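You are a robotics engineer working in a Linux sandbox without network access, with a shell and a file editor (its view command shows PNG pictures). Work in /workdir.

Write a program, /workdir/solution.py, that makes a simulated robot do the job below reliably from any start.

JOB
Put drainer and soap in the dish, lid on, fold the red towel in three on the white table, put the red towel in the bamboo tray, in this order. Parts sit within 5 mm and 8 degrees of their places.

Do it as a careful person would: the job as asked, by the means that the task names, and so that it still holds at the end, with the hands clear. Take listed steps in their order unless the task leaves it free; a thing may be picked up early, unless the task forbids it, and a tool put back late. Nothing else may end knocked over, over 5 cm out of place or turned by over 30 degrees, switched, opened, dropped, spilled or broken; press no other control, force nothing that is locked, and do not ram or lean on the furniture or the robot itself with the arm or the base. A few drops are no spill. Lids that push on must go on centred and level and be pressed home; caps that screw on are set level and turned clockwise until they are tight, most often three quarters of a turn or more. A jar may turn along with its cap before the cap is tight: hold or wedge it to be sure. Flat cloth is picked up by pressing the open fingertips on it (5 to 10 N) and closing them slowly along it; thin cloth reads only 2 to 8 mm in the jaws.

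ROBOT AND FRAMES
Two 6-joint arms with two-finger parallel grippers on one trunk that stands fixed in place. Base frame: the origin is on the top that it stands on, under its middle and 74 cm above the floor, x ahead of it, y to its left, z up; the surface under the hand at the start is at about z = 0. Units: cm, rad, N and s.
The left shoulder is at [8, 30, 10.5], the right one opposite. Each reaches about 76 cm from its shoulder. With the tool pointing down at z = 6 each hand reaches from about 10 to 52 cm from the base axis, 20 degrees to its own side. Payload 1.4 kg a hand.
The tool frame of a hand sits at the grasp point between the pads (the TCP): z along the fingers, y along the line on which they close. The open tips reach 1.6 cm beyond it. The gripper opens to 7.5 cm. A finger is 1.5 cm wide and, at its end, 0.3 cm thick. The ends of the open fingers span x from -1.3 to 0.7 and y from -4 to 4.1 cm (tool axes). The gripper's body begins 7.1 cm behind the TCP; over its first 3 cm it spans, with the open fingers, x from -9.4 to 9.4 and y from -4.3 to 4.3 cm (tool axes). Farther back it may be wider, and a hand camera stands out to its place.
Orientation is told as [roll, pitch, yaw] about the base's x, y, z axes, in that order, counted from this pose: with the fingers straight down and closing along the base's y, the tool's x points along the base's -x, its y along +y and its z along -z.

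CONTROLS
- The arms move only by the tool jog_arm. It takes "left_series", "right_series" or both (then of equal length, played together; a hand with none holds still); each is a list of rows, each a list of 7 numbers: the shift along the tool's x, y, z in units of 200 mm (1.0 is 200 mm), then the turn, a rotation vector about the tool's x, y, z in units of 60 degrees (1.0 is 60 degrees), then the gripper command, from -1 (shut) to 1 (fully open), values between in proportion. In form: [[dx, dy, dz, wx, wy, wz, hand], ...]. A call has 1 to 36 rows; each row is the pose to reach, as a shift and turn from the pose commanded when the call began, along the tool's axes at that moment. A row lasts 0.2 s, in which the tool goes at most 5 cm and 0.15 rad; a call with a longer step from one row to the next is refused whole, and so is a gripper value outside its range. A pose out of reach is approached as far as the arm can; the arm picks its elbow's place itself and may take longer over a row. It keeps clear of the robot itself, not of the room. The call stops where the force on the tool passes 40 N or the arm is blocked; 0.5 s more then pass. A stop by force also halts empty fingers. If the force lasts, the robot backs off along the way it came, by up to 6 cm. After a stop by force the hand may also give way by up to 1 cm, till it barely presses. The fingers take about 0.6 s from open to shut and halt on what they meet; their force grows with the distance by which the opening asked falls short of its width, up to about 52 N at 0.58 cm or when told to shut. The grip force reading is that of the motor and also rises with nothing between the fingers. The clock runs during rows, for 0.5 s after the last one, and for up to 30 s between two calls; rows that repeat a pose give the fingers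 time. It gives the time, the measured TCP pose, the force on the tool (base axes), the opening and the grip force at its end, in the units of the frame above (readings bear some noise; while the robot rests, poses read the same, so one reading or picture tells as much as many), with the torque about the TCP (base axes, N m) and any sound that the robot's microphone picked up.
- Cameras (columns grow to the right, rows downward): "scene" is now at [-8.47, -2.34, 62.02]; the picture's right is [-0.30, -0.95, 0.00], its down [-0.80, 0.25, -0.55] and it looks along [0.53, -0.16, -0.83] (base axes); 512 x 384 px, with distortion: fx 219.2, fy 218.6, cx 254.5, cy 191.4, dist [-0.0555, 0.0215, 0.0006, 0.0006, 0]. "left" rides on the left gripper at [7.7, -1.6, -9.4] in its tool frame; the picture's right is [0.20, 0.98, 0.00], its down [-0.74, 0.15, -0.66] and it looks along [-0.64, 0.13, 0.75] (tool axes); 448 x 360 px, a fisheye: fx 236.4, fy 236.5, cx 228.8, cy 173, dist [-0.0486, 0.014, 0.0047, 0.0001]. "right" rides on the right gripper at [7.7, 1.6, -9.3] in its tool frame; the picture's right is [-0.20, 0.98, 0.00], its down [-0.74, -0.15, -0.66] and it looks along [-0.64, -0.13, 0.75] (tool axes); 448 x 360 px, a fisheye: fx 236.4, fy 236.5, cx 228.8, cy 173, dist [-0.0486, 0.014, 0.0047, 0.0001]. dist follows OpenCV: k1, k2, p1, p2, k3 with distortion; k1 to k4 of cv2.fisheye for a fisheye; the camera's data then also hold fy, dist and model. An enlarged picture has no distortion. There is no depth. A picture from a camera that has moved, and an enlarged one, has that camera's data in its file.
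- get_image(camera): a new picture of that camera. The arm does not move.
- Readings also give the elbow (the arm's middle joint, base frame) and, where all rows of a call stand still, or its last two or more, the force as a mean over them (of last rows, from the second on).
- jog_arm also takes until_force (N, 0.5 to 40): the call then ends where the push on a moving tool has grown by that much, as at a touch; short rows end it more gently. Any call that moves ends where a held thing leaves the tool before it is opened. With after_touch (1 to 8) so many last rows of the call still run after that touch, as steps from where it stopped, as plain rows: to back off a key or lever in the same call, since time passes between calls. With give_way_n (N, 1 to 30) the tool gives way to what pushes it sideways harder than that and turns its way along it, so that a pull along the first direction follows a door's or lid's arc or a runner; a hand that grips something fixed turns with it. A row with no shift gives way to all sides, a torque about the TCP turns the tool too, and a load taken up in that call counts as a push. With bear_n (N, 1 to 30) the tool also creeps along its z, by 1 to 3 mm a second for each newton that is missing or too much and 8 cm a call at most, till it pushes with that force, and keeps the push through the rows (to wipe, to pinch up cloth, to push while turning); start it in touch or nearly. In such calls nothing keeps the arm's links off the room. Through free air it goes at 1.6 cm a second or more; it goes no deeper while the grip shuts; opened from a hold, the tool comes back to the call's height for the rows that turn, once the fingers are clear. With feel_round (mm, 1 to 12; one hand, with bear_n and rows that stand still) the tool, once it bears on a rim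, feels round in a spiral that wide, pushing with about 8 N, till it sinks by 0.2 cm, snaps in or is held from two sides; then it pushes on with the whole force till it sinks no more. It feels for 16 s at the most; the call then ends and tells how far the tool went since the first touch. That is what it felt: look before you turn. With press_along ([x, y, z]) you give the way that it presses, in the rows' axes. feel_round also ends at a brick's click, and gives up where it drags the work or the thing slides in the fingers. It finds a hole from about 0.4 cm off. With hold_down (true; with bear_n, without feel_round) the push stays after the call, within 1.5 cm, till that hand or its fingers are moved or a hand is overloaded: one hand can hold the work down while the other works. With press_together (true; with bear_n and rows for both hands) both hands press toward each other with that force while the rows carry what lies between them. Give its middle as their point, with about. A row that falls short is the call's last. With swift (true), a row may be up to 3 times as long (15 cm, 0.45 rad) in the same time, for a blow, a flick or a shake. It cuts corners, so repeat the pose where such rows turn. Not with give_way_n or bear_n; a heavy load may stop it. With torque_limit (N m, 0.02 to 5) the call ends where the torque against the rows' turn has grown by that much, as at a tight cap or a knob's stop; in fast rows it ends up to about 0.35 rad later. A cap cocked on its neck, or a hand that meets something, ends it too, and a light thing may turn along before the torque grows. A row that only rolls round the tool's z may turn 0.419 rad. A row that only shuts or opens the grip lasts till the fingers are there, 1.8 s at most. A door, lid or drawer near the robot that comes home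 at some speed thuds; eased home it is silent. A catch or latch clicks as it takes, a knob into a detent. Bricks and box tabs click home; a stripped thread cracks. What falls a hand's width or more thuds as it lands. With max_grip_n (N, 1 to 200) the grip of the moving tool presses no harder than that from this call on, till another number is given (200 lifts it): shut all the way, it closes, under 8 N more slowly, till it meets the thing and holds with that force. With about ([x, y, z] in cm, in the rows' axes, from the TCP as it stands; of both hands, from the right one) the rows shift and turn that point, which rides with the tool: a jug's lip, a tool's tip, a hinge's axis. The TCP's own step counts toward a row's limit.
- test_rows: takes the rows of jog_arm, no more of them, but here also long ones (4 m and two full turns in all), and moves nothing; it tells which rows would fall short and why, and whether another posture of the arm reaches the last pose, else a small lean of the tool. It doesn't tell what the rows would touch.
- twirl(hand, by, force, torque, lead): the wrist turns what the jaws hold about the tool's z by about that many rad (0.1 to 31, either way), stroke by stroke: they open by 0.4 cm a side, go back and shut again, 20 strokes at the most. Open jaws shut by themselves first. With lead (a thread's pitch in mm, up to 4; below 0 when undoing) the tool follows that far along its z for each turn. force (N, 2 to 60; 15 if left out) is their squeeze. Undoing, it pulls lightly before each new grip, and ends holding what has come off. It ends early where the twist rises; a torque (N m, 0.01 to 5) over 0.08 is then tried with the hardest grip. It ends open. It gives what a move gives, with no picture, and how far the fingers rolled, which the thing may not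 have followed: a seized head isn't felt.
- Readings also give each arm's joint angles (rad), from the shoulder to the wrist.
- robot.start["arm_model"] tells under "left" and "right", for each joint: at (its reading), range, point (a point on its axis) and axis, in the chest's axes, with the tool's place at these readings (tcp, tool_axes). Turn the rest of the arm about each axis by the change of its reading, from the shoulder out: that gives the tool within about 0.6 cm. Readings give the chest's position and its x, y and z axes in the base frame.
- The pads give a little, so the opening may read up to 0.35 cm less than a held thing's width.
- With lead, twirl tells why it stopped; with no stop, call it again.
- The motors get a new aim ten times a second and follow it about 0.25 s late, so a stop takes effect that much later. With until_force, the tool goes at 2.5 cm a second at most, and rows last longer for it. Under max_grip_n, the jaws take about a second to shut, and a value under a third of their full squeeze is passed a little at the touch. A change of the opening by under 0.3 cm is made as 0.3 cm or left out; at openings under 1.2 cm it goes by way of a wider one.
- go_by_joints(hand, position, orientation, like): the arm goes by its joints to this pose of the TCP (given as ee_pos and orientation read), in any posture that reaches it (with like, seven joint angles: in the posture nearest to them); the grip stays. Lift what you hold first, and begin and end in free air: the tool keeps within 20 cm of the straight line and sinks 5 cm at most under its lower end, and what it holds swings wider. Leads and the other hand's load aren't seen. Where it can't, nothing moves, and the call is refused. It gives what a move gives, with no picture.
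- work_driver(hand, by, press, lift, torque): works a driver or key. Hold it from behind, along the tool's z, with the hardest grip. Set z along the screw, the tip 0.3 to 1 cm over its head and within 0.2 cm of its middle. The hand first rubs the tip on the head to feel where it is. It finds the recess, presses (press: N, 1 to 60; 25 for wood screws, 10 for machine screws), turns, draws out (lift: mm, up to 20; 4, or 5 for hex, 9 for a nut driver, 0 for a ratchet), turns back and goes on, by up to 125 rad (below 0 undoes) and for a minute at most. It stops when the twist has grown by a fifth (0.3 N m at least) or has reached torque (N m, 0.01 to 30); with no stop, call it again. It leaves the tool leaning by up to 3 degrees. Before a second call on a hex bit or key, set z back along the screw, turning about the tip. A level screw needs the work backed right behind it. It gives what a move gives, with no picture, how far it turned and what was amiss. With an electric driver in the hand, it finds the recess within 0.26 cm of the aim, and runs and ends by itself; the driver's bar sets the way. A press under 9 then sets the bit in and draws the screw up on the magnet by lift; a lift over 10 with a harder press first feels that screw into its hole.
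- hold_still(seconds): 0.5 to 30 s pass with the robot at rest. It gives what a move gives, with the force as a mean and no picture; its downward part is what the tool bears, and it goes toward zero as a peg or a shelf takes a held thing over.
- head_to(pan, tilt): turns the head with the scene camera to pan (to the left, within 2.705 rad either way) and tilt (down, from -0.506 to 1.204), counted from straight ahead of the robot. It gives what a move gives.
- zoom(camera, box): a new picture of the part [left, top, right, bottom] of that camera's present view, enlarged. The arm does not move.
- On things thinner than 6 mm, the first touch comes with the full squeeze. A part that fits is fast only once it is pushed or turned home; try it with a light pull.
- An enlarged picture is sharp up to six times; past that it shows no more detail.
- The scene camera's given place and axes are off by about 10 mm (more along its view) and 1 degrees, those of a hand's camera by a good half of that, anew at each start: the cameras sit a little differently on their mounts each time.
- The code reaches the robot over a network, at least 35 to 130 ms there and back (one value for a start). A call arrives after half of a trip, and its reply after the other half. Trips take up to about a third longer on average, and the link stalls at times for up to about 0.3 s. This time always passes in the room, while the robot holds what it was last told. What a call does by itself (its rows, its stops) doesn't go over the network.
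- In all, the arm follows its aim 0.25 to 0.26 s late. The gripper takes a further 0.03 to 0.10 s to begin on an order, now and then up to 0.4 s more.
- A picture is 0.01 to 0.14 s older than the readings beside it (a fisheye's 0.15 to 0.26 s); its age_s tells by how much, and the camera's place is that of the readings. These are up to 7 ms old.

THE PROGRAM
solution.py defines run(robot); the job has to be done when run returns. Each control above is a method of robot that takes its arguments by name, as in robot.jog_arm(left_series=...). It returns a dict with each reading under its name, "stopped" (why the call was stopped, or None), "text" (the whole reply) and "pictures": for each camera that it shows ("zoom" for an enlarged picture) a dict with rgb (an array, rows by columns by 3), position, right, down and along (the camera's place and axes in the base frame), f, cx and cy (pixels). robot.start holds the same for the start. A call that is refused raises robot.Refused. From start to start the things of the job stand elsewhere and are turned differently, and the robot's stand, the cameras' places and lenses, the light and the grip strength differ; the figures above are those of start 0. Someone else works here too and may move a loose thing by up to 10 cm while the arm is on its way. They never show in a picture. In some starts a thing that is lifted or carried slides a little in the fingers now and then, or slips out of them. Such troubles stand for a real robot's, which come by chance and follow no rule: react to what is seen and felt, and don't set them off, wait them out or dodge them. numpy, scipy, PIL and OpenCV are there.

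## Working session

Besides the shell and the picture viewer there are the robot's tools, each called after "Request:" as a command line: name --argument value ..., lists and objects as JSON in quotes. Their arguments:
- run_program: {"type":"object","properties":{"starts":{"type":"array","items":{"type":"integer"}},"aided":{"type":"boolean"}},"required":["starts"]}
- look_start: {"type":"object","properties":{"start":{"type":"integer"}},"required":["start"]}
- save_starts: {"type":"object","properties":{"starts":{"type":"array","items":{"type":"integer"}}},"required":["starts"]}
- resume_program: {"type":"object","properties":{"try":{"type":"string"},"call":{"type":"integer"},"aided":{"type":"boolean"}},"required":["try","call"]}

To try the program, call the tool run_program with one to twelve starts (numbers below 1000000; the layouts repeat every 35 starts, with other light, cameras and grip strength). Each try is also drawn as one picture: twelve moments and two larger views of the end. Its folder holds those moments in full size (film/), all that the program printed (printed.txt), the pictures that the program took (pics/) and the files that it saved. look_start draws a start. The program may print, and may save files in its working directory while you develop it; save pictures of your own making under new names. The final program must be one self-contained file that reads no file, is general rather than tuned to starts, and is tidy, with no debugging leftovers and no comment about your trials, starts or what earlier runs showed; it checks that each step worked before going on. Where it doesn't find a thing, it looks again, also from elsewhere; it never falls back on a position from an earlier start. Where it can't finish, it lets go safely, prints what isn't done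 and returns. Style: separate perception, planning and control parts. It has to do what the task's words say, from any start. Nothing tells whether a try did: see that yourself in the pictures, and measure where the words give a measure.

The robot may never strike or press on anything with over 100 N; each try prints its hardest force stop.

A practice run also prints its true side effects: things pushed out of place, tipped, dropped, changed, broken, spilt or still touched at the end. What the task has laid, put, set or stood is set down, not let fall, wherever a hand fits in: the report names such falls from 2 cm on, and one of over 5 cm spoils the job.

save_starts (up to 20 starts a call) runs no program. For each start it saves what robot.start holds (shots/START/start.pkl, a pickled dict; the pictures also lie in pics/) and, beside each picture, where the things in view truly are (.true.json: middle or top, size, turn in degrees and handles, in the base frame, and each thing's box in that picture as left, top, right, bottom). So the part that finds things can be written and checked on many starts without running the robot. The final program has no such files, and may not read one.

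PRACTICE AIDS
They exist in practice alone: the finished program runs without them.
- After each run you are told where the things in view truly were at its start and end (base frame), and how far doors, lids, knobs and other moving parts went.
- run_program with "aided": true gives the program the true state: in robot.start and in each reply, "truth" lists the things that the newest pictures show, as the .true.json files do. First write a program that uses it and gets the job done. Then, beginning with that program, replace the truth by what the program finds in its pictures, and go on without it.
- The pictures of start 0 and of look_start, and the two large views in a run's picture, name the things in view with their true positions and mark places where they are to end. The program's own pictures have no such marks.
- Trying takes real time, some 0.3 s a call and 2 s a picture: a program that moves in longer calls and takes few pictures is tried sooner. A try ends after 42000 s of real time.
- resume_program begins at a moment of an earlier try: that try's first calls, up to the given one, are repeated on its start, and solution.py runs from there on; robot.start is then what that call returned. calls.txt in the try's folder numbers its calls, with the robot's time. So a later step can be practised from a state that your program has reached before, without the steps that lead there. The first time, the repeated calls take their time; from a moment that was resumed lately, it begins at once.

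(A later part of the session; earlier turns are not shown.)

```bash
cd /workdir && cat dev/src/44_scene.py dev/src/45_towel.py dev/src/50_plan.py
```

```text
# ======================================================================================================================
# Perception: the scene
# ======================================================================================================================

ALL_TURNS = np.radians(np.arange(0, 180, 10))
IN_AIR = np.array([1.5, 1.5, 1.0, 0.05, 0.05, 0.1])
REVISITED = np.array([0.6, 0.6, 0.12, 0.008, 0.008, 0.03])
IN_HAND = np.array([0.5, 0.5, 0.4, 0.04, 0.04, 0.05])


@dataclass
class Scene:
    """What is known of the table top: the things' poses, other tall things, and points of the towel with its height."""
    table: tuple
    poses: dict = field(default_factory=dict)
    clutter: list = field(default_factory=list)
    cloth: np.ndarray = field(default_factory=lambda: np.zeros((0, 3)))

    def rest_height(self, shape, xy):
        in_dish = shape in SEAT and DISH in self.poses and distance(xy, self.poses[DISH][0]) < 2.5
        return SEAT[shape] if in_dish else 0.0

    def seat(self, shape):
        """Where a part belongs."""
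        return raised(self.poses[DISH], SEAT[shape])

    def seat_error(self, shape):
        """How a part is off its place: in x, in y and in its turn."""
        pose, seat = self.poses[shape], self.seat(shape)
        return np.append((pose[0] - seat[0])[:2], wrap(yaw_of(pose) - yaw_of(seat), np.pi))

    def over_dish(self, shape):
        return distance(self.poses[shape][0], self.poses[DISH][0]) < 5


def confusing(view, shape, poses):
    """The part of a picture in which other things cover this one's outline or blend with it."""
    mask = np.zeros(view.rgb.shape[:2], bool)
    for other, pose in poses.items():
        above = shape in poses and pose[0][2] + other.height > poses[shape][0][2] + shape.height + 0.2
        if other is not shape and (above or other.material == shape.material) and view.sees(pose[0], -200):
            mask |= silhouette(view, other, pose, 0.25)
    return mask


def around(pose, shape, margin):
    return placed(shape.points * (1 + margin / np.append(shape.half, shape.height)), pose)


def fit_on_table(view, shape, pose, scene, reach, turns):
    hidden = confusing(view, shape, {**scene.poses, shape: pose})
    pose, _ = search_outline(view, shape, pose, reach, turns, hidden)
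    pose = standing(pose[0], yaw_of(pose), scene.rest_height(shape, pose[0]))
    reaches = (2.0, 1.0, 0.6) if shape is TRAY else (0.9, 0.5, 0.3, 0.25)
    pose, agrees, visible = fit_outline(view, shape, pose, ON_TABLE, hidden, reaches)
    return standing(pose[0], yaw_of(pose), pose[0][2]), agrees * min(visible / 0.2, 1)


def find_thing(eyes, camera, whole, shape, scene):
    """Looks for a thing where it was last seen, then wherever its colour shows. Gives its pose, or None."""
    sure, best = 0.88 if shape.material == "teal" else 0.7, (None, 0.5)
    if shape in scene.poses:
        last = scene.poses[shape]
        last = standing(last[0], yaw_of(last), scene.rest_height(shape, last[0]))
        view = eyes.enlarge(camera, whole, around(last, shape, 2.5))
        best = max(best, fit_on_table(view, shape, last, scene, 1.0, (-0.12, 0.0, 0.12)), key=lambda fit: fit[1])
    others = {other: pose for other, pose in scene.poses.items() if other.material == shape.material}
    size = 16 if shape is TRAY else 5
    for xy in patches(whole, scene.table, shape.material, size, 1.0, confusing(whole, shape, others))[:4]:
        if best[1] > sure:
            break
        guess = standing(xy, 0.0, scene.rest_height(shape, xy))
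        view = eyes.enlarge(camera, whole, at_height(square_grid(xy, shape.half[0] + 5, 2), 1.0))
        best = max(best, fit_on_table(view, shape, guess, scene, 0.25 * size + 2.5, ALL_TURNS), key=lambda fit: fit[1])
    note('found', shape.name, best[1], best[0] and best[0][0])
    return best[0]


def find_clutter(view, scene):
    """Places of greenish things other than the dish and its lid."""
    known = [pose[0] for shape, pose in scene.poses.items() if shape.material == "teal"]
    return [xy for xy in patches(view, scene.table, "teal", 5, 6.0) if all(distance(xy, place) > 11 for place in known)]


def cloth_points(view, table):
    """Points that cover the towel, with a guess at its height: low near its outline, higher within."""
    grid, strength = square_grid((35, 10), 75, 1.0), colour_strength(view.rgb, "red")
    levels = np.array([sample(strength, view.project(at_height(grid, z))) > 0.5 for z in np.arange(0.3, 6, 1.0)])
    red = ndimage.binary_opening(levels[0] & view.sees(at_height(grid, 0)) & (table_margin(table, grid) > -8))
    height = np.minimum(1.2 * ndimage.distance_transform_edt(red), np.cumprod(levels, 0).sum(0))
    return at_height(grid, height)[::2, ::2][red[::2, ::2]]


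def fit_by_hand(view, shape, poses, reach, spread=IN_AIR):
    """The pose of a thing in a hand's picture, as the arm's readings place it.

    It is searched for within `reach` of where it is expected. With no reach, a thing that hardly shows is taken to be
    there.
    """
    hidden = confusing(view, shape, poses) | ndimage.binary_dilation(colour_mask(view.rgb, "red"), iterations=3)
    pose = search_outline(view, shape, poses[shape], reach, (-0.1, 0.0, 0.1), hidden)[0] if reach else poses[shape]
    pose, agrees, visible = fit_outline(view, shape, pose, spread, hidden, (0.9, 0.5, 0.3, 0.25))
    note('fit', shape.name, agrees, visible, pose[0] - poses[shape][0], np.degrees(rotation_vector(pose[1] @ poses[shape][1].T)))
    keep_fit(view, shape, pose, hidden)
    if visible < 0.16 and not reach:
        return poses[shape]
    if visible < 0.16 or agrees < 0.55:
        raise Failed(f"the {shape.name} is not where it should be")
    return pose


def seating_error(view, shape, dish):
    """How a hand's picture shows a part to be off its place in x, in y and in its turn; None if it is not down."""
    part = fit_by_hand(view, shape, {DISH: dish, shape: compose(dish, standing((0, 0), 0.0, SEAT[shape]))}, 0.0, IN_HAND)
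    dish = fit_by_hand(view, DISH, {DISH: dish, shape: part}, 0.0, REVISITED)
    offset, rot = compose(inverted(dish), part)
    note('SITS', shape.name, offset, np.degrees(np.arccos(rot[2, 2])), 'true', truth_error(shape))
    if (offset[2] - SEAT[shape]) / 0.5 + np.arccos(rot[2, 2]) / 0.09 > (1.2 if shape is LID else 1.8):
        return None
    return np.append((turn_about(2, yaw_of(dish)) @ offset)[:2], wrap(heading(rot[:, 0]), np.pi))
# ======================================================================================================================
# Perception: the towel
# ======================================================================================================================

CLOTH = 0.3


def cloth_map(view, grid, height):
    """For points of a level plane: 1 where the picture shows the towel, -1 where something bright, else 0."""
    red = colour_mask(view.rgb, "red")
    brightness = view.rgb.max(-1)
    unknown = ndimage.binary_dilation(~red & (brightness < 0.3 * np.percentile(brightness, 90)), iterations=1)
    signs = np.where(red, 1.0, np.where(unknown, 0.0, -1.0)).astype(np.float32)
    points = at_height(grid, height)
    return sample(signs, view.project(points)) * view.sees(points).astype(np.float32)


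def find_corner(view, guess, inward, height=CLOTH, reach=3.0):
    """The towel's corner near a guess: its tip, the heading that halves it and how well a wedge fits there (0 to 1)."""
    radius = 3.2

    def best_wedge(centre, reach, step, middles, spreads):
        grid, offsets = square_grid(centre, reach + radius, step), square_grid((0, 0), radius, step)
        signs, out = cloth_map(view, grid, height), np.linalg.norm(offsets, axis=-1)
        fits = []
        for middle, spread in itertools.product(middles, spreads):
            beyond = np.abs(wrap(heading(offsets) - middle)) - spread
            band = (out < radius) & (out * np.sin(np.minimum(np.abs(beyond), np.pi / 2)) < 0.9)
            inside, outside = band & (beyond < 0), band & (beyond > 0)
            wedge = (inside / inside.sum() - outside / outside.sum()).astype(np.float32) / 2
            _, score, _, (column, row) = cv2.minMaxLoc(cv2.matchTemplate(signs, wedge, cv2.TM_CCORR))
            fits.append((grid[row + len(offsets) // 2, column + len(offsets) // 2], middle, score))
        return max(fits, key=lambda fit: fit[2])

    tip, middle, _ = best_wedge(guess, reach, 0.2, inward + np.radians(np.arange(-36, 37, 9)), np.radians([38, 45]))
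    return best_wedge(tip, 0.6, 0.1, middle + np.radians([-6, -3, 0, 3, 6]), np.radians([36, 41, 45, 50]))


# ======================================================================================================================
# Planning
# ======================================================================================================================

class Obstacles:
    """What stands on the table, as upright blocks: x, y, yaw, half length, half width, corner radius and height."""

    def __init__(self, scene, without=()):
        rows = [(*xy, 0, 6, 6, 6, 12) for xy in scene.clutter]
        rows += [(x, y, 0, 1.3, 1.3, 1.3, z) for x, y, z in scene.cloth]
        for shape, pose in scene.poses.items():
            if shape not in without:
                x, y, z = pose[0]
                rows.append((x, y, yaw_of(pose), *shape.half, 0.2 * shape.half.min(), z + shape.points[:, 2].max()))
                rows.append((x, y, 0, 1, 1, 1, z + shape.height))
        along = scene.table[1][:2, 0]
        along = along * np.sign(along @ (scene.poses[TRAY][0] - scene.table[0])[:2] if TRAY in scene.poses else along[1])
        rows.append((*(scene.table[0][:2] + along * (TABLE_HALF[0] + 50)), heading(along), 51, 150, 1, 200))
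        self.blocks = np.array(rows, float)

    def gap(self, centres, radii):
        """The least gap between the blocks and a set of spheres, or each of an array of such sets."""
        x, y, yaw, half_length, half_width, radius, height = self.blocks.T
        dx, dy = centres[..., :1] - x, centres[..., 1:2] - y
        along = np.abs(dx * np.cos(yaw) + dy * np.sin(yaw)) - half_length + radius
        across = np.abs(dy * np.cos(yaw) - dx * np.sin(yaw)) - half_width + radius
        side = np.hypot(np.maximum(along, 0), np.maximum(across, 0)) + np.minimum(np.maximum(along, across), 0) - radius
        top = centres[..., 2:] - height
        apart = np.hypot(np.maximum(side, 0), np.maximum(top, 0)) + np.minimum(np.maximum(side, top), 0)
        return (apart.min(-1) - radii).min(-1)

    def arm_gap(self, hand, joints, opening):
        """The least gap between an arm and the blocks, the robot itself or, but for the fingers, the table."""
        centres, radii = arm_spheres(hand, joints, opening)
        table = (centres[..., 7:-6, 2] - radii[7:-6]).min(-1)
        return np.minimum(np.minimum(self.gap(centres[..., 7:, :], radii[7:]), table), own_gap((centres, radii)))

    def allow(self, hand, poses, opening, room=0.08, gap=0.5):
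        """Which of an array of tool poses the arm can take up."""
        joints = inverse(hand, *poses)
        allowed = np.array(joint_room(joints) > room)
        allowed[allowed] = self.arm_gap(hand, joints[allowed], opening) > gap
        return allowed


def other_hand(hand):
    return HANDS[1 - HANDS.index(hand)]


RAISED = np.array([PARKED[1:5], [0.0, 1.45, 1.2, np.pi / 2], [0.45, 1.1, 0.95, np.pi / 2]])


def joint_path(hand, start, goal, opening, obstacles, other):
    """The shortest of a few ways through free air, as closely spaced joint angles, or None."""
    def vias(joints):
        above = [reaching(hand, raised(forward(hand, joints), by), 0.6) for by in (5, 12)]
        return [via for via in above if via is not None] + [np.array([joints[0], *high, joints[5]]) for high in RAISED]

    ways = [[start, *first, *second, goal] for first in [[], *zip(vias(start))] for second in [[], *zip(vias(goal))]]
    for way in sorted(ways, key=lambda way: np.linalg.norm(np.diff(way, axis=0), axis=1).sum()):
        path = np.vstack([start, resample(way, (np.abs(np.diff(way, axis=0)).max(1) / 0.04).astype(int) + 1)])
        spheres = arm_spheres(hand, path, opening)
        tips = spheres[0][:, -2:]
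        gaps = np.min([obstacles.arm_gap(hand, path, opening), sphere_gap(spheres, other), tips[..., 2].min(1)], 0)
        gone = np.append(0, np.cumsum(np.linalg.norm(np.diff(tips[:, 0], axis=0), axis=1)))
        if np.all(gaps >= np.minimum(np.minimum(gaps[0] + 0.15 * gone, gaps[-1] + 0.15 * (gone[-1] - gone)) - 0.4, 2.5)):
            return path
    return None


def rows_needed(hand, path):
    """For each point of a path of joint angles, how many rows it takes to get there."""
    tcps, rots = forward(hand, path)
    turns = np.linalg.norm(rotation_vector(np.swapaxes(rots[:-1], 1, 2) @ rots[1:]), axis=1)
    shifts = np.linalg.norm(np.diff(tcps, axis=0), axis=1)
    return np.append(0, np.cumsum(np.maximum(np.maximum(turns / Arms.ROW_TURN, shifts / Arms.ROW_SHIFT), 1e-6))) * 1.06


def spread_over(hand, path, count):
    """So many points of a path of joint angles, equally far apart in rows."""
    rows = rows_needed(hand, path)
    return np.stack([np.interp(np.linspace(0, rows[-1], count + 1)[1:], rows, column) for column in path.T], 1)


SWINGS = np.stack(np.meshgrid(np.arange(-1.68, 1.7, 0.12), np.arange(-1.2, 1.21, 0.15), np.arange(-0.8, 0.81, 0.2)),
                  -1).reshape(-1, 3)
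SWUNG = turn_about(2, SWINGS[:, 2]) @ turn_about(1, SWINGS[:, 1]) @ turn_about(0, SWINGS[:, 0])


def steer(hand, start, tips, wanted, stiffness, others=None):
    """Poses along a path of the fingertips that keep the arm in reach and clear, and that turn smoothly.

    Stiffness is the cost of leaving the wanted orientation about each of the tool's axes.
    """
    layers, last, total = [], Rotation.from_matrix(start).as_quat()[None], np.zeros(1)
    for index, (tip, rot, weights) in enumerate(zip(tips, wanted, stiffness)):
        options, cost = rot @ SWUNG, SWINGS ** 2 @ weights
        joints = inverse(hand, tcp_for(tip, options), options)
        keep = np.flatnonzero(joint_room(joints) > 0.08)
        keep = keep[np.argsort(cost[keep])[:500]]
        spheres = arm_spheres(hand, joints[keep])
        clear = (own_gap(spheres) > 1.5) & ((spheres[0][:, 9:-4, 2] - spheres[1][9:-4]).min(-1) > 1.0)
        if others is not None:
            clear &= sphere_gap(spheres, others[index]) > 1.5
        keep = keep[clear]
        if not len(keep):
            return None
        quats = Rotation.from_matrix(options[keep]).as_quat()
        through = total + (2 * np.arccos(np.clip(np.abs(quats @ last.T), 0, 1))) ** 2
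        total, last = through.min(1) + cost[keep], quats
        layers.append((options[keep], through.argmin(1)))
    pick, chosen = total.argmin(), []
    for options, came_from in reversed(layers):
        chosen.append(options[pick])
        pick = came_from[pick]
    return [(tcp_for(tip, rot), rot) for tip, rot in zip(tips, reversed(chosen))]


def resample(corners, counts):
    """Points along a polyline, so many to each leg; the first corner is left out."""
    corners = np.array(corners, float)
    return np.concatenate([np.linspace(a, b, n + 1)[1:] for a, b, n in zip(corners, corners[1:], counts)])
```

```bash
cd /workdir && cat dev/src/52_plan_parts.py dev/src/60_job.py
```

```text
# ======================================================================================================================
# Planning: moving the parts
# ======================================================================================================================

@dataclass(frozen=True)
class Handling:
    """How a part is handled.

    It is held at `hold_height` with the tips `depth` farther on; its foot is carried at `carry_height`, or at
    `over_dish`, and lined up at `last_check`. `widths` tells its width for each turn of the hand, in degrees.
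    """
    hold_height: float
    depth: float
    carry_height: float
    over_dish: float
    last_check: float
    widths: dict


HANDLING = {DRAINER: Handling(0.95, 0.35, 3.0, 3.0, 1.8, {0: 5.2, 180: 5.2}),
            SOAP: Handling(1.2, 0.48, 3.2, 3.4, 2.7, {0: 4.0, 180: 4.0, 90: 6.2, 270: 6.2}),
            LID: Handling(5.8, 1.0, 3.0, 4.7, 2.0, dict.fromkeys(range(0, 360, 15), 2.0))}
HOVER = 3.2
ABOVE_RIM = DISH.height + 0.3


@dataclass
class Transfer:
    """One hand's way of taking a part to a goal. `grip` is the tool's pose in the part's frame."""
    hand: str
    grip: tuple
    width: float
    goal: tuple
    into_dish: bool
    scene: Scene

    @property
    def opening(self):
        return min(self.width + 2.6, OPEN)


class Grips:
    """All the ways of holding a part, as tool poses in the part's frame."""

    def __init__(self, shape):
        handling = HANDLING[shape]
        yaws, tilts = np.array(list(itertools.product(handling.widths, np.arange(-0.675, 0.68, 0.075)))).T
        self.widths = np.array([handling.widths[yaw] for yaw in yaws])
        self.rots = tool_axes(np.radians(yaws), tilts)
        self.tcps = tcp_for(handling.hold_height * UP + handling.depth * self.rots[..., 2], self.rots)
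        self.cost = 2 * np.abs(tilts) + 1.5 * (self.widths > 6)

    def costs(self, hand, pose, lift, obstacles):
        """For each grip, how awkward it is with the part at this pose and up to `lift` above; infinite if it can't be."""
        tcps, rots = placed(self.tcps, pose), pose[1] @ self.rots
        allowed = obstacles.allow(hand, (tcps + lift * UP, rots), 0.0, room=0.04)
        for width in np.unique(self.widths):
            pick = allowed & (self.widths == width)
            allowed[pick] = obstacles.allow(hand, (tcps[pick], rots[pick]), min(width + 2.6, OPEN), gap=0.1)
        joints = inverse(hand, tcps, rots)
        cost = 3 * np.maximum(0.25 - joint_room(joints), 0) + 0.08 * joints[:, 5] ** 2
        for farther in (1.0, 2.2):
            cost += 0.4 * (joint_room(inverse(hand, tcps + at_height(farther * direction(bearing(hand, tcps)), lift), rots)) < 0.02)
        return np.where(allowed, cost, np.inf)


def footprint(shape, pose, margin=0.3):
    """Spheres along the lower edge of a thing, for one pose or an array of them."""
    ring = at_height(square_grid((0, 0), 1, 0.5).reshape(-1, 2) * (shape.half - 0.5), 0.5)
    return pose[0][..., None, :] + ring @ np.swapaxes(pose[1], -1, -2), np.full(len(ring), 0.5 + margin)


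def body_gap(points):
    """How far points near the table are from the arms' base plates and the camera pole."""
    plates = np.abs(np.abs(points[..., :2]) - (6, 30)) - (4.5, 10.5)
    return np.minimum(np.linalg.norm(np.maximum(plates, 0), axis=-1), distance(points, (0, 0)) - 5.5)


def carry_path(shape, hand, grip, start, goal, scene, most_lean=0.0):
    """Tool poses that take a held part, level and low, from one pose to another, or None."""
    obstacles = Obstacles(scene, without=(shape,))
    vias = np.vstack([(start[0] + goal[0])[:2] / 2, square_grid((30, 0), 60, 4.0).reshape(-1, 2)])
    lengths = distance(vias, start[0]) + distance(vias, goal[0])
    vias = vias[np.argsort(lengths)][np.sort(lengths) < lengths[0] + 30]
    turn = wrap(yaw_of(goal) - yaw_of(start))
    for extra, via in itertools.product((0.0, 5.0), vias):
        height = HANDLING[shape].carry_height + extra
        counts = [int(distance(via, end[0]) / 2.5) + 2 for end in (start, goal)]
        places = resample([at_height(point, height) for point in (start[0], via, goal[0])], counts)
        places = np.vstack([at_height(start[0], height), places, goal[0]])
        for end in (start[0], goal[0]):
            places[:-1, 2] = np.maximum(places[:-1, 2], end[2] - 0.3 * np.maximum(distance(places[:-1], end) - 11, 0))
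        if table_margin(scene.table, places).min() < 2:
            continue
        along = np.linspace(0, 1, len(places))
        for by, power, lean in itertools.product((turn, turn - 2 * np.pi * np.sign(turn)), (1.0, 2.5, 0.4),
                                                 np.arange(0, most_lean + 1e-6, 0.06)):
            rots = turn_about(2, yaw_of(start) + by * along ** power)
            poses = leaning(hand, (places + rots @ grip[0], rots @ grip[1]), lean)
            joints = inverse(hand, *poses)
            if joint_room(joints).min() > 0.03 and np.abs(np.diff(joints, axis=0)).max() < 1.2:
                feet = footprint(shape, (places, rots))
                if min(obstacles.gap(*feet).min(), body_gap(feet[0]).min() + 1.5, obstacles.arm_gap(hand, joints, 0).min() - 0.5) > 0:
                    return list(zip(*poses))
    return None


def spare_places(shape, scene, near):
    """Free places on the table for a part, the nearest first."""
    places = square_grid((30, 0), 60, 4.0).reshape(-1, 2)
    radius = np.linalg.norm(shape.half) + 1.5
    gaps = Obstacles(scene, without=(shape,)).gap(at_height(places, 0.0)[:, None], np.array([radius]))
    places = places[(gaps > 0) & (table_margin(scene.table, places) > radius) & (body_gap(places) > radius)]
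    return places[np.argsort(distance(places, scene.poses[shape][0]) + 0.6 * distance(places, near))]


def plan_transfer(shape, scene, into_dish):
    """The way to move a part, if need be with the hand brushing the towel."""
    for share in (1.0, 0.6, 0.2):
        transfer = transfer_among(shape, replace(scene, cloth=scene.cloth * [1, 1, share] - (1 - share) * UP), into_dish)
        if transfer:
            return transfer
    raise Failed(f"no hand can move the {shape.name}")


def transfer_among(shape, scene, into_dish):
    """The way to put a part in the dish or, if that is not wanted or can't be done in one go, to a place from which it can."""
    grips, start, seat = Grips(shape), scene.poses[shape], scene.seat(shape)
    near = [other for other in (DISH, DRAINER, SOAP) if other in scene.poses and
            distance(scene.poses[other][0], seat[0]) < 2.5]
    at_start = Obstacles(scene, without=(shape, *near) if distance(start[0], seat[0]) < 6 else (shape,))
    at_seat, elsewhere = Obstacles(scene, without=(shape, *near)), Obstacles(scene, without=(shape,))
    seats = [(seat[0], turn_about(2, turn) @ seat[1]) for turn in (0, np.pi)]
    picks = {hand: grips.costs(hand, start, HOVER, at_start) + grips.cost for hand in HANDS}
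    lift = HANDLING[shape].over_dish - SEAT[shape]
    puts = {(hand, k): grips.costs(hand, seats[k], lift, at_seat) for hand in HANDS for k in (0, 1)}

    lifted = (at_height(start[0], HANDLING[shape].over_dish if distance(start[0], seat[0]) < 12 else 0.0), start[1])

    def best_of(options, into_dish):
        ranked = sorted(((cost[index], index, hand, goal) for hand, goal, cost in options
                         for index in np.argsort(cost)[:3] if np.isfinite(cost[index])), key=lambda option: option[0])
        for _, index, hand, goal in ranked[:5]:
            grip = grips.tcps[index], grips.rots[index]
            height = HANDLING[shape].over_dish if into_dish else HANDLING[shape].carry_height
            if carry_path(shape, hand, grip, lifted, (at_height(goal[0], height), goal[1]), scene):
                return Transfer(hand, grip, grips.widths[index], goal, into_dish, scene)
        return None

    transfer = into_dish and best_of([(hand, seats[k], picks[hand] + cost + 0.15 * abs(wrap(yaw_of(seats[k]) - yaw_of(start))))
                                      for (hand, k), cost in puts.items()], True)
    if transfer:
        return transfer
    finishes = {hand: np.minimum(puts[hand, 0], puts[hand, 1]) + grips.cost for hand in HANDS}
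    options = []
    for xy in spare_places(shape, scene, seat[0])[:90:2]:
        for yaw in yaw_of(start) + np.radians(np.arange(0, 360, 30)):
            goal = standing(xy, yaw)
            costs = {hand: grips.costs(hand, goal, HOVER + 2, elsewhere) for hand in HANDS}
            after = min((costs[hand] + finishes[hand]).min() for hand in HANDS) + 0.03 * distance(xy, start[0])
            options += [(hand, goal, picks[hand] + costs[hand] + after) for hand in HANDS]
    return best_of(options, False)


def lined_up(tool, part, dish, height):
    """The tool's pose that brings the held part square over the dish; all three poses are as one picture shows them."""
    local = compose(inverted(dish), part)
    level = turn_about(2, yaw_of(dish))
    spin = -wrap(yaw_of(local), np.pi)
    lean = np.cross(local[1][:, 2], UP)
    lean *= max(1 - 0.06 / max(np.linalg.norm(lean), 1e-6), 0)
    turn = level @ turn_about(2, spin) @ rotation_matrix(lean) @ level.T
    return part[0] + level @ (height * UP - local[0]) + turn @ (tool[0] - part[0]), turn @ tool[1]


def lowest_tip(tool):
    """The height of the lowest corner of the fingertips."""
    return placed(FINGER[:3], tool)[:, 2].min()


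# ======================================================================================================================
# The job: getting about and looking round
# ======================================================================================================================

class Workplace:
    """The robot at its table: moves the hands through free air and keeps the scene up to date."""

    HEAD_TILT = 1.0

    def __init__(self, robot):
        self.arms = Arms(robot)
        self.eyes = Eyes(self.arms)
        self.scene = None
        self.pan = None

    def begin(self):
        """Draws both arms back, sets the scene camera right and finds the table."""
        self.play({hand: np.linspace(self.arms.joints(hand), PARKED, 30) for hand in HANDS}, OPEN)
        self.turn_head(0.0)
        if not self.eyes.calibrate_scene():
            self.eyes.calibrate_scene()
        self.scene = Scene(find_table(self.eyes.look("scene")))
        note('table', self.scene.table[0], np.degrees(yaw_of(self.scene.table)), self.eyes.correction['scene'])

    def turn_head(self, pan):
        if pan != self.pan:
            self.arms.call("head_to", pan=pan, tilt=self.HEAD_TILT)
            self.pan = pan

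    def play(self, paths, opening):
        """Moves the arms together along paths of joint angles."""
        count = int(max(rows_needed(hand, path)[-1] for hand, path in paths.items())) + 1
        poses = {hand: [(*forward(hand, joints), opening) for joints in spread_over(hand, path, count)]
                 for hand, path in paths.items()}
        if not self.arms.follow(poses):
            raise Failed("an arm was stopped on its way")

    def travel(self, hand, joints, opening, scene=None):
        """Takes an empty hand to these joint angles, round all that is known to be in the way."""
        start, other = inverse(hand, *self.arms.aim[hand]), other_hand(hand)
        start = self.arms.joints(hand) if joint_room(start) < -0.05 else start
        if np.abs(joints - start).max() > 0.03:
            path = joint_path(hand, start, joints, opening, Obstacles(scene or self.scene),
                              arm_spheres(other, self.arms.joints(other), OPEN))
            if path is None:
                raise Failed(f"the {hand} arm finds no free way")
            self.play({hand: path}, opening)

    def park(self, swing=0.0):
        """Draws the arms back, swung outward by this angle, the one that is farther from there first."""
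        goal = PARKED - [swing, 0, 0, 0, 0, 0]
        for hand in sorted(HANDS, key=lambda hand: -np.abs(self.arms.joints(hand) - goal).sum()):
            self.travel(hand, goal, OPEN)

    def viewpoints(self):
        """Brings one camera after another into place: the head's past the arms, then those of the hands."""
        for swing, pan in ((0.0, 0.0), (0.9, 0.0), (-0.5, 0.0), (0.9, -0.6), (0.9, 0.6)):
            self.park(swing)
            self.turn_head(pan)
            yield "scene"
        for hand, swing in itertools.product(HANDS[::-1], (0.8, 0.0, -0.8)):
            self.park()
            self.travel(hand, LOOKOUT - [swing, 0, 0, 0, 0, 0], OPEN)
            yield hand

    def survey(self, shapes):
        """Finds these things and the towel, from as many viewpoints as it takes."""
        missing = list(shapes)
        for count, camera in enumerate(self.viewpoints()):
            whole = self.eyes.look(camera)
            for shape in list(missing):
                pose = find_thing(self.eyes, camera, whole, shape, self.scene)
                if pose is not None:
                    self.scene.poses[shape] = pose
                    missing.remove(shape)
            if count == 0:
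                self.scene.cloth = cloth_points(whole, self.scene.table)
                self.scene.clutter = find_clutter(whole, self.scene)
            if not missing:
                return
        raise Failed(f"the {missing[0].name} is nowhere to be seen")


# ======================================================================================================================
# The job: the soap dish
# ======================================================================================================================

class Assembly:
    """Puts the drainer, the soap and the lid in their places."""

    ORDER = (DRAINER, SOAP, LID)
    GRIP_FORCE = 25

    def __init__(self, workplace):
        self.place, self.arms, self.eyes = workplace, workplace.arms, workplace.eyes
        self.held = None

    def run(self):
        """Moves one part after another until both a hand's camera and the head's show them all in their places."""
        scene, seated = self.place.scene, 0
        for _ in range(14):
            shape = next((later for later in self.ORDER[:seated:-1] if scene.over_dish(later)), self.ORDER[seated])
            try:
                error = self.move(shape, shape is self.ORDER[seated] and not scene.over_dish(LID))
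            except Failed as reason:
                note('failed', reason)
                error = self.let_go(shape)
            self.place.survey((DISH, LID))
            if not scene.over_dish(LID):
                self.place.survey((SOAP, DRAINER))
            note('seat error', shape.name, scene.seat_error(shape), error, truth_error(shape))
            if error is not None and self.close_enough((error + scene.seat_error(shape)) / 2, 0.42):
                seated += 1
            while not all(self.close_enough(scene.seat_error(part), 0.9) for part in self.ORDER[:seated]) and not scene.over_dish(LID):
                seated -= 1
            if seated == len(self.ORDER):
                return
        raise Failed(f"the {self.ORDER[seated].name} is not in its place")

    @staticmethod
    def close_enough(error, limit):
        return np.linalg.norm(error[:2]) < limit and abs(error[2]) < limit / 4

    def move(self, shape, into_dish):
        """Takes a part to the dish or to a spare place. If it now sits in the dish, tells how far off it is."""
        transfer = plan_transfer(shape, self.place.scene, into_dish)
        note('plan', shape.name, transfer.hand, np.arccos(-transfer.grip[1][2, 2]), transfer.width, transfer.into_dish)
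        dish = self.preview(transfer) if shape is LID and transfer.into_dish else None
        self.take(shape, transfer)
        return self.seat(shape, dish) if transfer.into_dish else self.set_aside(shape, transfer.goal)

    def preview(self, transfer):
        """The dish as the hand sees it from where it will hold the lid, which then hides most of it."""
        hand, scene = transfer.hand, transfer.scene
        over = compose((at_height(transfer.goal[0], HANDLING[LID].over_dish), transfer.goal[1]), transfer.grip)
        self.place.travel(hand, inverse(hand, *over), OPEN, scene)
        return fit_by_hand(self.eyes.look(hand), DISH, scene.poses, 2.0)

    def take(self, shape, transfer):
        """Grips the part where the hand's camera shows it, and lifts it."""
        hand, poses, start = transfer.hand, dict(transfer.scene.poses), transfer.scene.poses[shape]
        if transfer.scene.over_dish(shape):
            transfer.grip = raised(transfer.grip, max(ABOVE_RIM - lowest_tip(compose(start, transfer.grip)), 0))
        hover = raised(compose(start, transfer.grip), HOVER)
        self.place.travel(hand, reaching(hand, hover, 0.3), OPEN, transfer.scene)
        for reach, height in ((2.0, 1.3), (0.0, 0.0)):
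            poses[shape] = fit_by_hand(self.eyes.look(hand), shape, poses, reach)
            self.arms.settle({hand: (*raised(compose(poses[shape], transfer.grip), height), transfer.opening)})
        note('at grip', self.arms.pose(hand)[0] - compose(poses[shape], transfer.grip)[0])
        self.arms.set_jaws([hand], 0.0, max_grip_n=self.GRIP_FORCE)
        self.held = transfer
        if not self.holding():
            self.release()
            raise Failed(f"the fingers did not close on the {shape.name}")
        near_dish = distance(start[0], poses[DISH][0]) < 12
        height = HANDLING[shape].over_dish if near_dish else HANDLING[shape].carry_height
        self.arms.settle({hand: raised(self.arms.pose(hand), height - start[0][2])})
        transfer.grip = compose(inverted(self.in_hand(shape, self.eyes.look(hand), poses[DISH])), self.arms.pose(hand))

    def holding(self):
        note('width', self.arms.width(self.held.hand), self.arms.reading[self.held.hand + '_gripper_force'])
        return abs(self.arms.width(self.held.hand) - self.held.width) < 0.7

    def held_pose(self):
        return compose(self.arms.pose(self.held.hand), inverted(self.held.grip))

    def in_hand(self, shape, view, dish):
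        """Where the picture shows the part that is in the fingers."""
        if not self.holding():
            raise Failed(f"the {shape.name} has slipped")
        return fit_by_hand(view, shape, {**self.held.scene.poses, shape: self.held_pose(), DISH: dish}, 0.0, IN_HAND)

    def carry(self, shape, goal):
        held = self.held
        path = carry_path(shape, held.hand, held.grip, self.held_pose(), goal, held.scene, most_lean=0.12)
        if path is None:
            raise Failed(f"there is no way to carry the {shape.name}")
        if not self.arms.follow({held.hand: path}, shift=3.0):
            raise Failed(f"carrying the {shape.name} was cut short")

    def seat(self, shape, previewed):
        """Carries the part over the dish, lines it up by the hand's camera, sets it down and looks how it sits."""
        transfer, handling = self.held, HANDLING[shape]
        hand, dish = transfer.hand, previewed or transfer.scene.poses[DISH]
        self.carry(shape, (at_height(transfer.goal[0], handling.over_dish), transfer.goal[1]))
        height = handling.over_dish
        for count in range(8):
            view = self.eyes.look(hand)
            part = self.in_hand(shape, view, dish)
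            dish = fit_by_hand(view, DISH, {DISH: previewed or dish, shape: part}, 0.0 if count or previewed else 1.6,
                               REVISITED if previewed else IN_AIR)
            tool, off = self.arms.pose(hand), distance(compose(inverted(dish), part)[0], (0, 0))
            note('relative', compose(inverted(dish), part)[0], np.degrees(wrap(yaw_of(part) - yaw_of(dish), np.pi)), 'true', truth_error(shape))
            if height == handling.last_check and off < 0.12 + 0.025 * count:
                break
            if off < 0.3 + 0.1 * count:
                height = handling.last_check
            self.arms.settle({hand: lined_up(tool, part, dish, height)}, shift=1.0)
        else:
            raise Failed(f"the {shape.name} cannot be lined up")
        tips = lowest_tip(compose(inverted(part), tool))
        self.arms.settle({hand: lined_up(tool, part, dish, max(SEAT[shape] - 0.05, ABOVE_RIM - tips))}, shift=0.7)
        if shape is LID:
            self.rock(hand)
        self.release()
        self.place.scene.poses[shape] = transfer.goal
        return seating_error(self.eyes.look(hand), shape, dish)

    def rock(self, hand):
        """Presses lightly and goes round in a small circle, so that the lid finds its way over the rim."""
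        middle, rot = raised(self.arms.aim[hand], -0.7)
        ring = 0.5 * at_height(direction(np.arange(0, 7.1, 0.785)), 0)
        self.arms.follow({hand: [(middle + step, rot) for step in (0, *ring, 0)]})

    def set_aside(self, shape, goal):
        self.carry(shape, (at_height(goal[0], HANDLING[shape].carry_height), goal[1]))
        self.arms.settle({self.held.hand: compose(raised(goal, -0.3), self.held.grip)}, shift=1.0)
        self.release()
        self.place.scene.poses[shape] = goal

    def release(self):
        """Opens the fingers and lifts them; where something keeps them from opening, tries again a little higher."""
        hand, self.held = self.held.hand, None
        opening = min(self.arms.width(hand) + 1.9, OPEN)
        for _ in range(4):
            self.arms.set_jaws([hand], opening)
            if self.arms.width(hand) > opening - 0.7:
                break
            note('blocked', self.arms.width(hand))
            self.arms.set_jaws([hand], 0.0)
            self.arms.settle({hand: raised(self.arms.pose(hand), 0.35)})
        self.arms.settle({hand: raised(self.arms.pose(hand), HOVER)}, shift=1.5, max_grip_n=200)

    def let_go(self, shape):
        """After a mishap: sets down what is still in the fingers, on a free place nearby."""
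        if self.held and self.arms.width(self.held.hand) > 1.0:
            now = self.held_pose()
            scene = replace(self.held.scene, poses={**self.held.scene.poses, shape: now})
            for xy in spare_places(shape, scene, now[0])[:20]:
                try:
                    return self.set_aside(shape, standing(xy, yaw_of(now)))
                except Failed:
                    continue
        if self.held:
            self.release()
```

```bash
cd /workdir && cat dev/spy.py dev/mk.sh dev/sum.sh dev/sub.py dev/lib.py dev/exp/e10.py
```

```text
import os, pickle, time
class Spy:
    """dev only: logs every call."""
    def __init__(s, robot):
        s._r = robot; s.start = robot.start; s.Refused = robot.Refused; s.log = []; s.last = robot.start; s.t0 = time.time(); s.t = robot.start['time']
        s.out = open('out.txt', 'w'); s.truths = {t['name']: t for t in robot.start.get('truth', [])}
        global SPY; SPY = s
    def __getattr__(s, name):
        f = getattr(s._r, name)
        def g(**kw):
            r = f(**kw); s.last = r; s.t = r.get('time', s.t)
            for t in r.get('truth', []): s.truths[t['name']] = t
            s.log.append((len(s.log) + 1, name, kw, {**r, 'pictures': {c: {**p, 'rgb': cv2.imencode('.jpg', p['rgb'], [cv2.IMWRITE_JPEG_QUALITY, 93, cv2.IMWRITE_JPEG_SAMPLING_FACTOR, cv2.IMWRITE_JPEG_SAMPLING_FACTOR_444])[1]} for c, p in r.get('pictures', {}).items()}}))
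            odd = [l for l in r['text'].split('\n') if 'out of reach' in l]
            if r.get('stopped') or odd: note('!', name, (r.get('stopped') or '')[:110], odd or '')
            return r
        return g
    def save(s): pickle.dump((s.start, s.log), open('log.pkl', 'wb'))
    def truth(s, key): return next((t for n, t in s.truths.items() if key in n), None)
SPY = None
def _fmt(a):
    if isinstance(a, np.ndarray): return str(np.round(a, 2).tolist()).replace(' ', '')
    if isinstance(a, (float, np.floating)): return '%.2f' % a
    if isinstance(a, dict): return '{' + ','.join(f'{k}:{_fmt(v)}' for k, v in a.items()) + '}'
    if isinstance(a, (list, tuple)): return '[' + ','.join(_fmt(v) for v in a) + ']'
    return str(a)
def note(*a):
    if SPY is None: print(*map(_fmt, a)); return
    print(len(SPY.log), '%.0fs/%.0f' % (SPY.t, time.time() - SPY.t0), *map(_fmt, a), file=SPY.out, flush=True)
def start_number(): return int(os.getcwd().split('start')[-1].split('_')[0])
def guarded(f):
    def run(robot):
        import traceback
        robot = Spy(robot)
        try: f(robot)
        except Exception as e: note('CRASH' if not isinstance(e, Failed) else 'FAILED', traceback.format_exc()[-700:])
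        finally: robot.save()
    return run
def keep_fit(view, shape, pose, hidden):
    im = np.ascontiguousarray((np.clip(view.rgb, 0, 1) * 255).astype(np.uint8)[..., ::-1]); hid = view.hidden | hidden
    im[hid] = im[hid] * 0.7 + np.array([60, 0, 0]); im = cv2.resize(im, None, fx=1.5, fy=1.5, interpolation=cv2.INTER_CUBIC)
    for p in view.project(placed(outline(view, shape, pose), pose)) * 1.5 + 0.25:
        if np.all(np.abs(p) < 3000): cv2.circle(im, tuple((p * 16).astype(int).tolist()), 16, (0, 0, 255), -1, cv2.LINE_AA, 4)
    cv2.imwrite(f'{len(SPY.log):03d}_{shape.name}.jpg', im, [cv2.IMWRITE_JPEG_QUALITY, 80])
def true_thing(shape):
    key = {'soap': 'soap bar'}.get(shape.name, shape.name)
    return next((t for n, t in SPY.truths.items() if key in n and 'inside' not in n and 'goal' not in n), None)
def truth_error(shape):
    t, d = true_thing(shape), true_thing(DISH)
    if t is None or d is None: return None
    e = (np.array(t['centre']) - d['centre']) @ turn_about(2, np.radians(d['yaw']))
    return [*e[:2], t['centre'][2] - shape.height / 2, wrap(t['yaw'] - d['yaw'], 180), t['tilt']]
#!/bin/bash
cd /workdir; cat dev/src/*.py dev/spy.py $(for x in "$@"; do echo dev/exp/$x.py; done) > solution.py && python3 -m py_compile solution.py
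#!/bin/bash
# sum.sh RUN PATTERN [N]
for d in $(ls -d /workdir/runs/$1_start* | sort -t t -k 3 -n); do echo "== ${d##*start} $(tail -1 $d/out.txt | cut -d' ' -f1,2)"; grep -E "$2" $d/out.txt | cut -c1-${W:-170} | head -${3:-12}; done
def sub(p,*pairs):
    p='/workdir/dev/'+p; s=open(p).read()
    for a,b in pairs:
        assert a in s,(p,a); s=s.replace(a,b)
    open(p,'w').write(s)
import glob,pickle,json,sys,os
sys.path.insert(0,'/workdir/dev')
for _f in sorted(glob.glob('/workdir/dev/src/*.py')): exec(compile(open(_f).read(),_f,'exec'))
from tile import tile
np.set_printoptions(precision=2,suppress=True,linewidth=170)
def note(*a): pass
def shot(n):
    s=pickle.load(open(f'/workdir/shots/{n}/start.pkl','rb')); s['truth']=json.load(open(f'/workdir/shots/{n}/pics/000_scene.true.json'))['things']; return s
def rpose(r,h): return np.array(r[h+'_ee_pos']),Rotation.from_euler('xyz',r[h+'_orientation']).as_matrix()@DOWN
def bgr(v): return np.ascontiguousarray(v.rgb[...,::-1])
def dots(im,P,c=(0,255,255),r=1):
    for p in np.reshape(P,(-1,2)):
        if np.all(np.abs(p)<5000): cv2.circle(im,tuple((p*16).astype(int).tolist()),int(r*16),c,-1,cv2.LINE_AA,4)
def poly(im,P,c=(0,255,255),closed=True): cv2.polylines(im,[(np.clip(P,-3000,3000)*16).astype(np.int32)],closed,c,1,cv2.LINE_AA,4)
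def label(im,t): cv2.putText(im,str(t),(3,14),0,0.5,(0,0,0),3); cv2.putText(im,str(t),(3,14),0,0.5,(0,255,255),1); return im
def show(ims,cols,w=None): cv2.imwrite('/workdir/dev/t.png',tile(ims,cols,w))
def runlog(d):
    st,log=pickle.load(open(f'/workdir/runs/{d}/log.pkl','rb'))
    for e in log:
        for p in e[3].get('pictures',{}).values():
            if p['rgb'].ndim<3: p['rgb']=cv2.imdecode(p['rgb'],1)
    return st,log
def u8(v): return np.ascontiguousarray((np.clip(v.rgb,0,1)*255).astype(np.uint8)[...,::-1])
def find(T,key): return next((t for t in T if key in t['name'] and 'inside' not in t['name']),None)
def keep_fit(*a): pass
def framed(a,o,n,half,xz,counts): return {h:resample([tip_of(a.aim[h])]+[[*(o+n*x+normal(n)*SIDE[h]*half),z] for x,z in xz],counts) for h in HANDS}
def open_ahead(a,hs,n,w):
    P={}
    for h in hs:
        p,R=a.aim[h]; y=R[:,1]*np.sign(R[:2,1]@n); P[h]=[(p+y*w/2*f,R,w) for f in (0.1,0.45,0.8,1,1)]
    a.follow(P)
def rise(a,hs,d,z=9): tips_path(a,{h:resample([tip_of(a.aim[h]),tip_of(a.aim[h])+[*d,4],at_height(tip_of(a.aim[h])[:2]+d,z+3)],[2,1]) for h in hs},{h:a.aim[h][1] for h in hs},0.03,shift=2.5)
def level(R): return tool_axes(heading(-R[:,0]))
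def ridge(a,pts,Rend,end=(0.02,1,1),mid=(0.01,0.6,0.3),share=None,**kw):
    paths={}; others=None
    for h,P in pts.items():
        R0=level(a.aim[h][1]); n=len(P); sh=np.linspace(0,1,n+1)[1:] if share is None else share; W=[blend((P[0],R0),(P[0],Rend[h]),s)[1] for s in sh]
        paths[h]=steer(h,a.aim[h][1],P,W,[mid]*(n-1)+[end],others)
        if paths[h] is None: raise Failed(f'no path {h} {P.round(0).tolist()}')
        others=[arm_spheres(h,inverse(h,*p)) for p in paths[h]]
        note(h,'ridge z',np.array([p[1][2,0] for p in paths[h]]).round(1),'pitch',np.array([p[1][2,1] for p in paths[h]]).round(1))
    return a.follow(paths,**kw)
def lower(R,out,angle): return rotation_matrix(angle*at_height(normal(out),0))@R
def zfold(robot,a,Rs,yc,v,rel,x0=31.):
    kind,w,u,t=v; lip=u+w; half=15-t-0.2; Lf=45.3-lip; o=np.array([x0,yc]); n=np.array([1.,0])
    ridge(a,framed(a,o,n,half,[(11,20),(-6,Lf+4)],[4,7]),Rs,shift=3,ease=True)
    look(robot,'hang1',(x0,yc,22),300)
    ridge(a,framed(a,o,n,half,[(-4,Lf+1),(4,Lf-3.5),(10,Lf-6)],[2,4,3]),Rs,shift=2.5,ease=True)
    C=look(robot,'z0',(x0,yc,5),200)[:,:2]; B=sorted(C[2:],key=lambda c:-c[1]); o=np.mean(B,0); n=normal(unit(B[1]-B[0])); note('bottom',o,heading(n))
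    Rs={h:turn_about(2,heading(n))@Rs[h] for h in HANDS}
    ridge(a,framed(a,o,n,half,[(15.5,Lf-12.8)],[5]),Rs,shift=2.5,ease=True)
    top=14.6-lip
    ridge(a,framed(a,o,n,half,[(11.5,Lf-14.5),(-2.5,top+2)],[2,6]),Rs,shift=2.5,ease=True)
    mode,pitch=rel; z=2.6; Re={h:lower(Rs[h],n,pitch) for h in HANDS}; r=top+0.3; last=np.arccos((z-1.2)/r)
    ridge(a,framed(a,o,n,half,[(r*np.sin(t),1.2+r*np.cos(t)) for t in np.linspace(0.2,last,6)],[1]*6),Re,end=(5,5,5),shift=2,ease=True)
    hcam(robot,'right','d1')
    if mode=='press': a.go({h:(a.aim[h][0]-[0,0,3.2],a.aim[h][1]) for h in HANDS},shift=1.0); hcam(robot,'right','e1'); note('F',[a.reading[h+'_wrist_force'][2] for h in HANDS],[tip_of(a.pose(h))[2] for h in HANDS])
    open_ahead(a,HANDS,n,w+0.6 if mode=='press' else 5.0); hcam(robot,'right','o1'); rise(a,HANDS,n*0.0); hcam(robot,'right','u1')
    park(a); return look(robot,'fold',X=(*(o+n*7),0),w=120)[:,:2]
def to_tray(robot,a,C,kk,relz=3.0):
    h='left'; L=np.array(sorted(C,key=lambda c:-c[1])); end=L[:2].mean(0); ax=unit(end-L[2:].mean(0)); end=end+ax*max(0,((L[:2]-end)@ax).max())
    w,out,tilt=kk; inset=w/2-out
    g=end-ax*inset+[0.8,0]; R0=tool_axes(heading(ax)-np.pi/2); R=lower(R0,ax,tilt)
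    carry(a,{h:resample([a.aim[h][0],tcp([*g,6],R)],[8])},{h:R},opening=w)
    press(a,{h:g},{h:R},w,1.7); hcam(robot,h,'ka'); note('F',a.reading[h+'_wrist_force'][2],tip_of(a.pose(h))[2]); a.set_jaws([h],0); w0=a.width(h)
    a.shift(h,np.array([0,0,6.]),shift=2); note('carry grip',w0,a.width(h),a.reading['left_gripper_force']); hcam(robot,h,'kb')
    tray=next(t for n,t in SPY.truths.items() if 'tray' in n and 'inside' not in n); c=np.array(tray['centre'][:2]); d=direction(np.radians(tray['yaw']%180+90))
    Rt=turn_about(2,heading(d)-heading(ax))@R0; lip=w-out; free=30-lip; tail=c-d*15; p=tip_of(a.aim[h])
    ridge(a,{h:resample([p,[*(g-ax*6),18],[*(g-ax*8),free+7],[*(tail+d*2),free+7]],[3,4,8])},{h:Rt},share=[0]*7+list(np.linspace(0.125,1,8)),shift=3,ease=True); look(robot,'khang',(*tail,15),170)
    ridge(a,{h:resample([tip_of(a.aim[h]),[*(tail+d*2),free+2],[*(tail+d*8),free-3],[*(tail+d*(free-2)),7],[*(tail+d*(free-.3)),relz+0.6]],[2,3,8,2])},{h:Rt},end=(0.5,5,5),shift=2.5,ease=True)
    hcam(robot,h,'kc')
    open_ahead(a,[h],d,6.0)
    rise(a,[h],d*0.5); carry(a,{h:resample([a.aim[h][0],[*(c+d*6),20]],[4])},{h:tool_axes(heading(-d),0.6)},opening=OPEN); hcam(robot,h,'top')
    a.follow({h:[forward(h,q) for q in np.linspace(inverse(h,*a.aim[h]),PARKED,8)[1:]]}); look(robot,'end',X=(*c,0),w=110)
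@guarded
def run(robot):
    k=start_number()//35%12; yc=3.
    v,rel=[(('B',4.5,1.0,1.6),('press',0.0)),(('B',4.5,1.0,1.6),('press',0.1)),(('B',4.8,-1.0,1.6),('air',0.0)),(('B',5.5,-1.0,1.6),('air',-0.4))][k%4]; kk=[(6.0,1.3,0.17),(6.0,1.3,0.33),(7.0,1.5,0.22)][k//4]; note('variant',v,rel,kk)
    a,eyes=begin(robot)
    C=corners(robot,'start')[:,:2]
    e=unit(C[2]-C[3]); n=normal(e); n*=np.sign(n[1])
    pinch2(robot,a,eyes,{'right':(C[3],heading(e+n),-1),'left':(C[2],heading(-e+n*0.7),1)},('C',4.5,1.6,0),tag='p0',servo=False)
    carry(a,two(yc,11.5,[(38,20),(56,47)],[6,7],a),{h:tool_axes(-SIDE[h]*0.3,1.4,-SIDE[h]*0.3) for h in HANDS},wend=0.1,shift=3.5,ease=True)
    look(robot,'hang0',(56,yc,25),200)
    carry(a,two(yc,11.5,[(52,41),(42,36),(15,15),(22,4)],[2,3,8,3],a),{h:tool_axes(-SIDE[h]*1.0,0.2) for h in HANDS},wend=0.1,shift=4,ease=True)
    release(robot,a,HANDS,np.array([0.,0]),'r0',w=5)
    C=look(robot,'flat0')[:,:2]
    cor,b=edge_corners(C[:2])
    global BIAS; BIAS=0.09 if v[2]<0 else 0.0
    Rs,xy=pinch2(robot,a,eyes,cor,v,tag='p1'); note('spacing',np.linalg.norm(xy['left']-xy['right']))
    turn=turn_about(2,-heading(-b)); Rs={h:turn@level(Rs[h]) for h in HANDS}
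    C=zfold(robot,a,Rs,yc,v,rel)
    to_tray(robot,a,C,kk)
BIAS=0.0
def pinch_pose(h,xy,close,prefer):
    best=None
    for yaw in (close+np.pi/2,close-np.pi/2):
        for t in np.arange(-0.9,0.91,0.05):
            R=lower(tool_axes(yaw,t),-direction(close),BIAS); q=inverse(h,tcp([[*xy,-1.7],[*xy,3]],R),R[None].repeat(2,0))
            if joint_room(q).min()>0.06 and own_gap(arm_spheres(h,q,4.5)).min()>1.5:
                cost=abs(t)+0.3*abs(wrap(yaw-prefer))
                if best is None or cost<best[0]: best=(cost,R,yaw,t)
    return best[1:]
```

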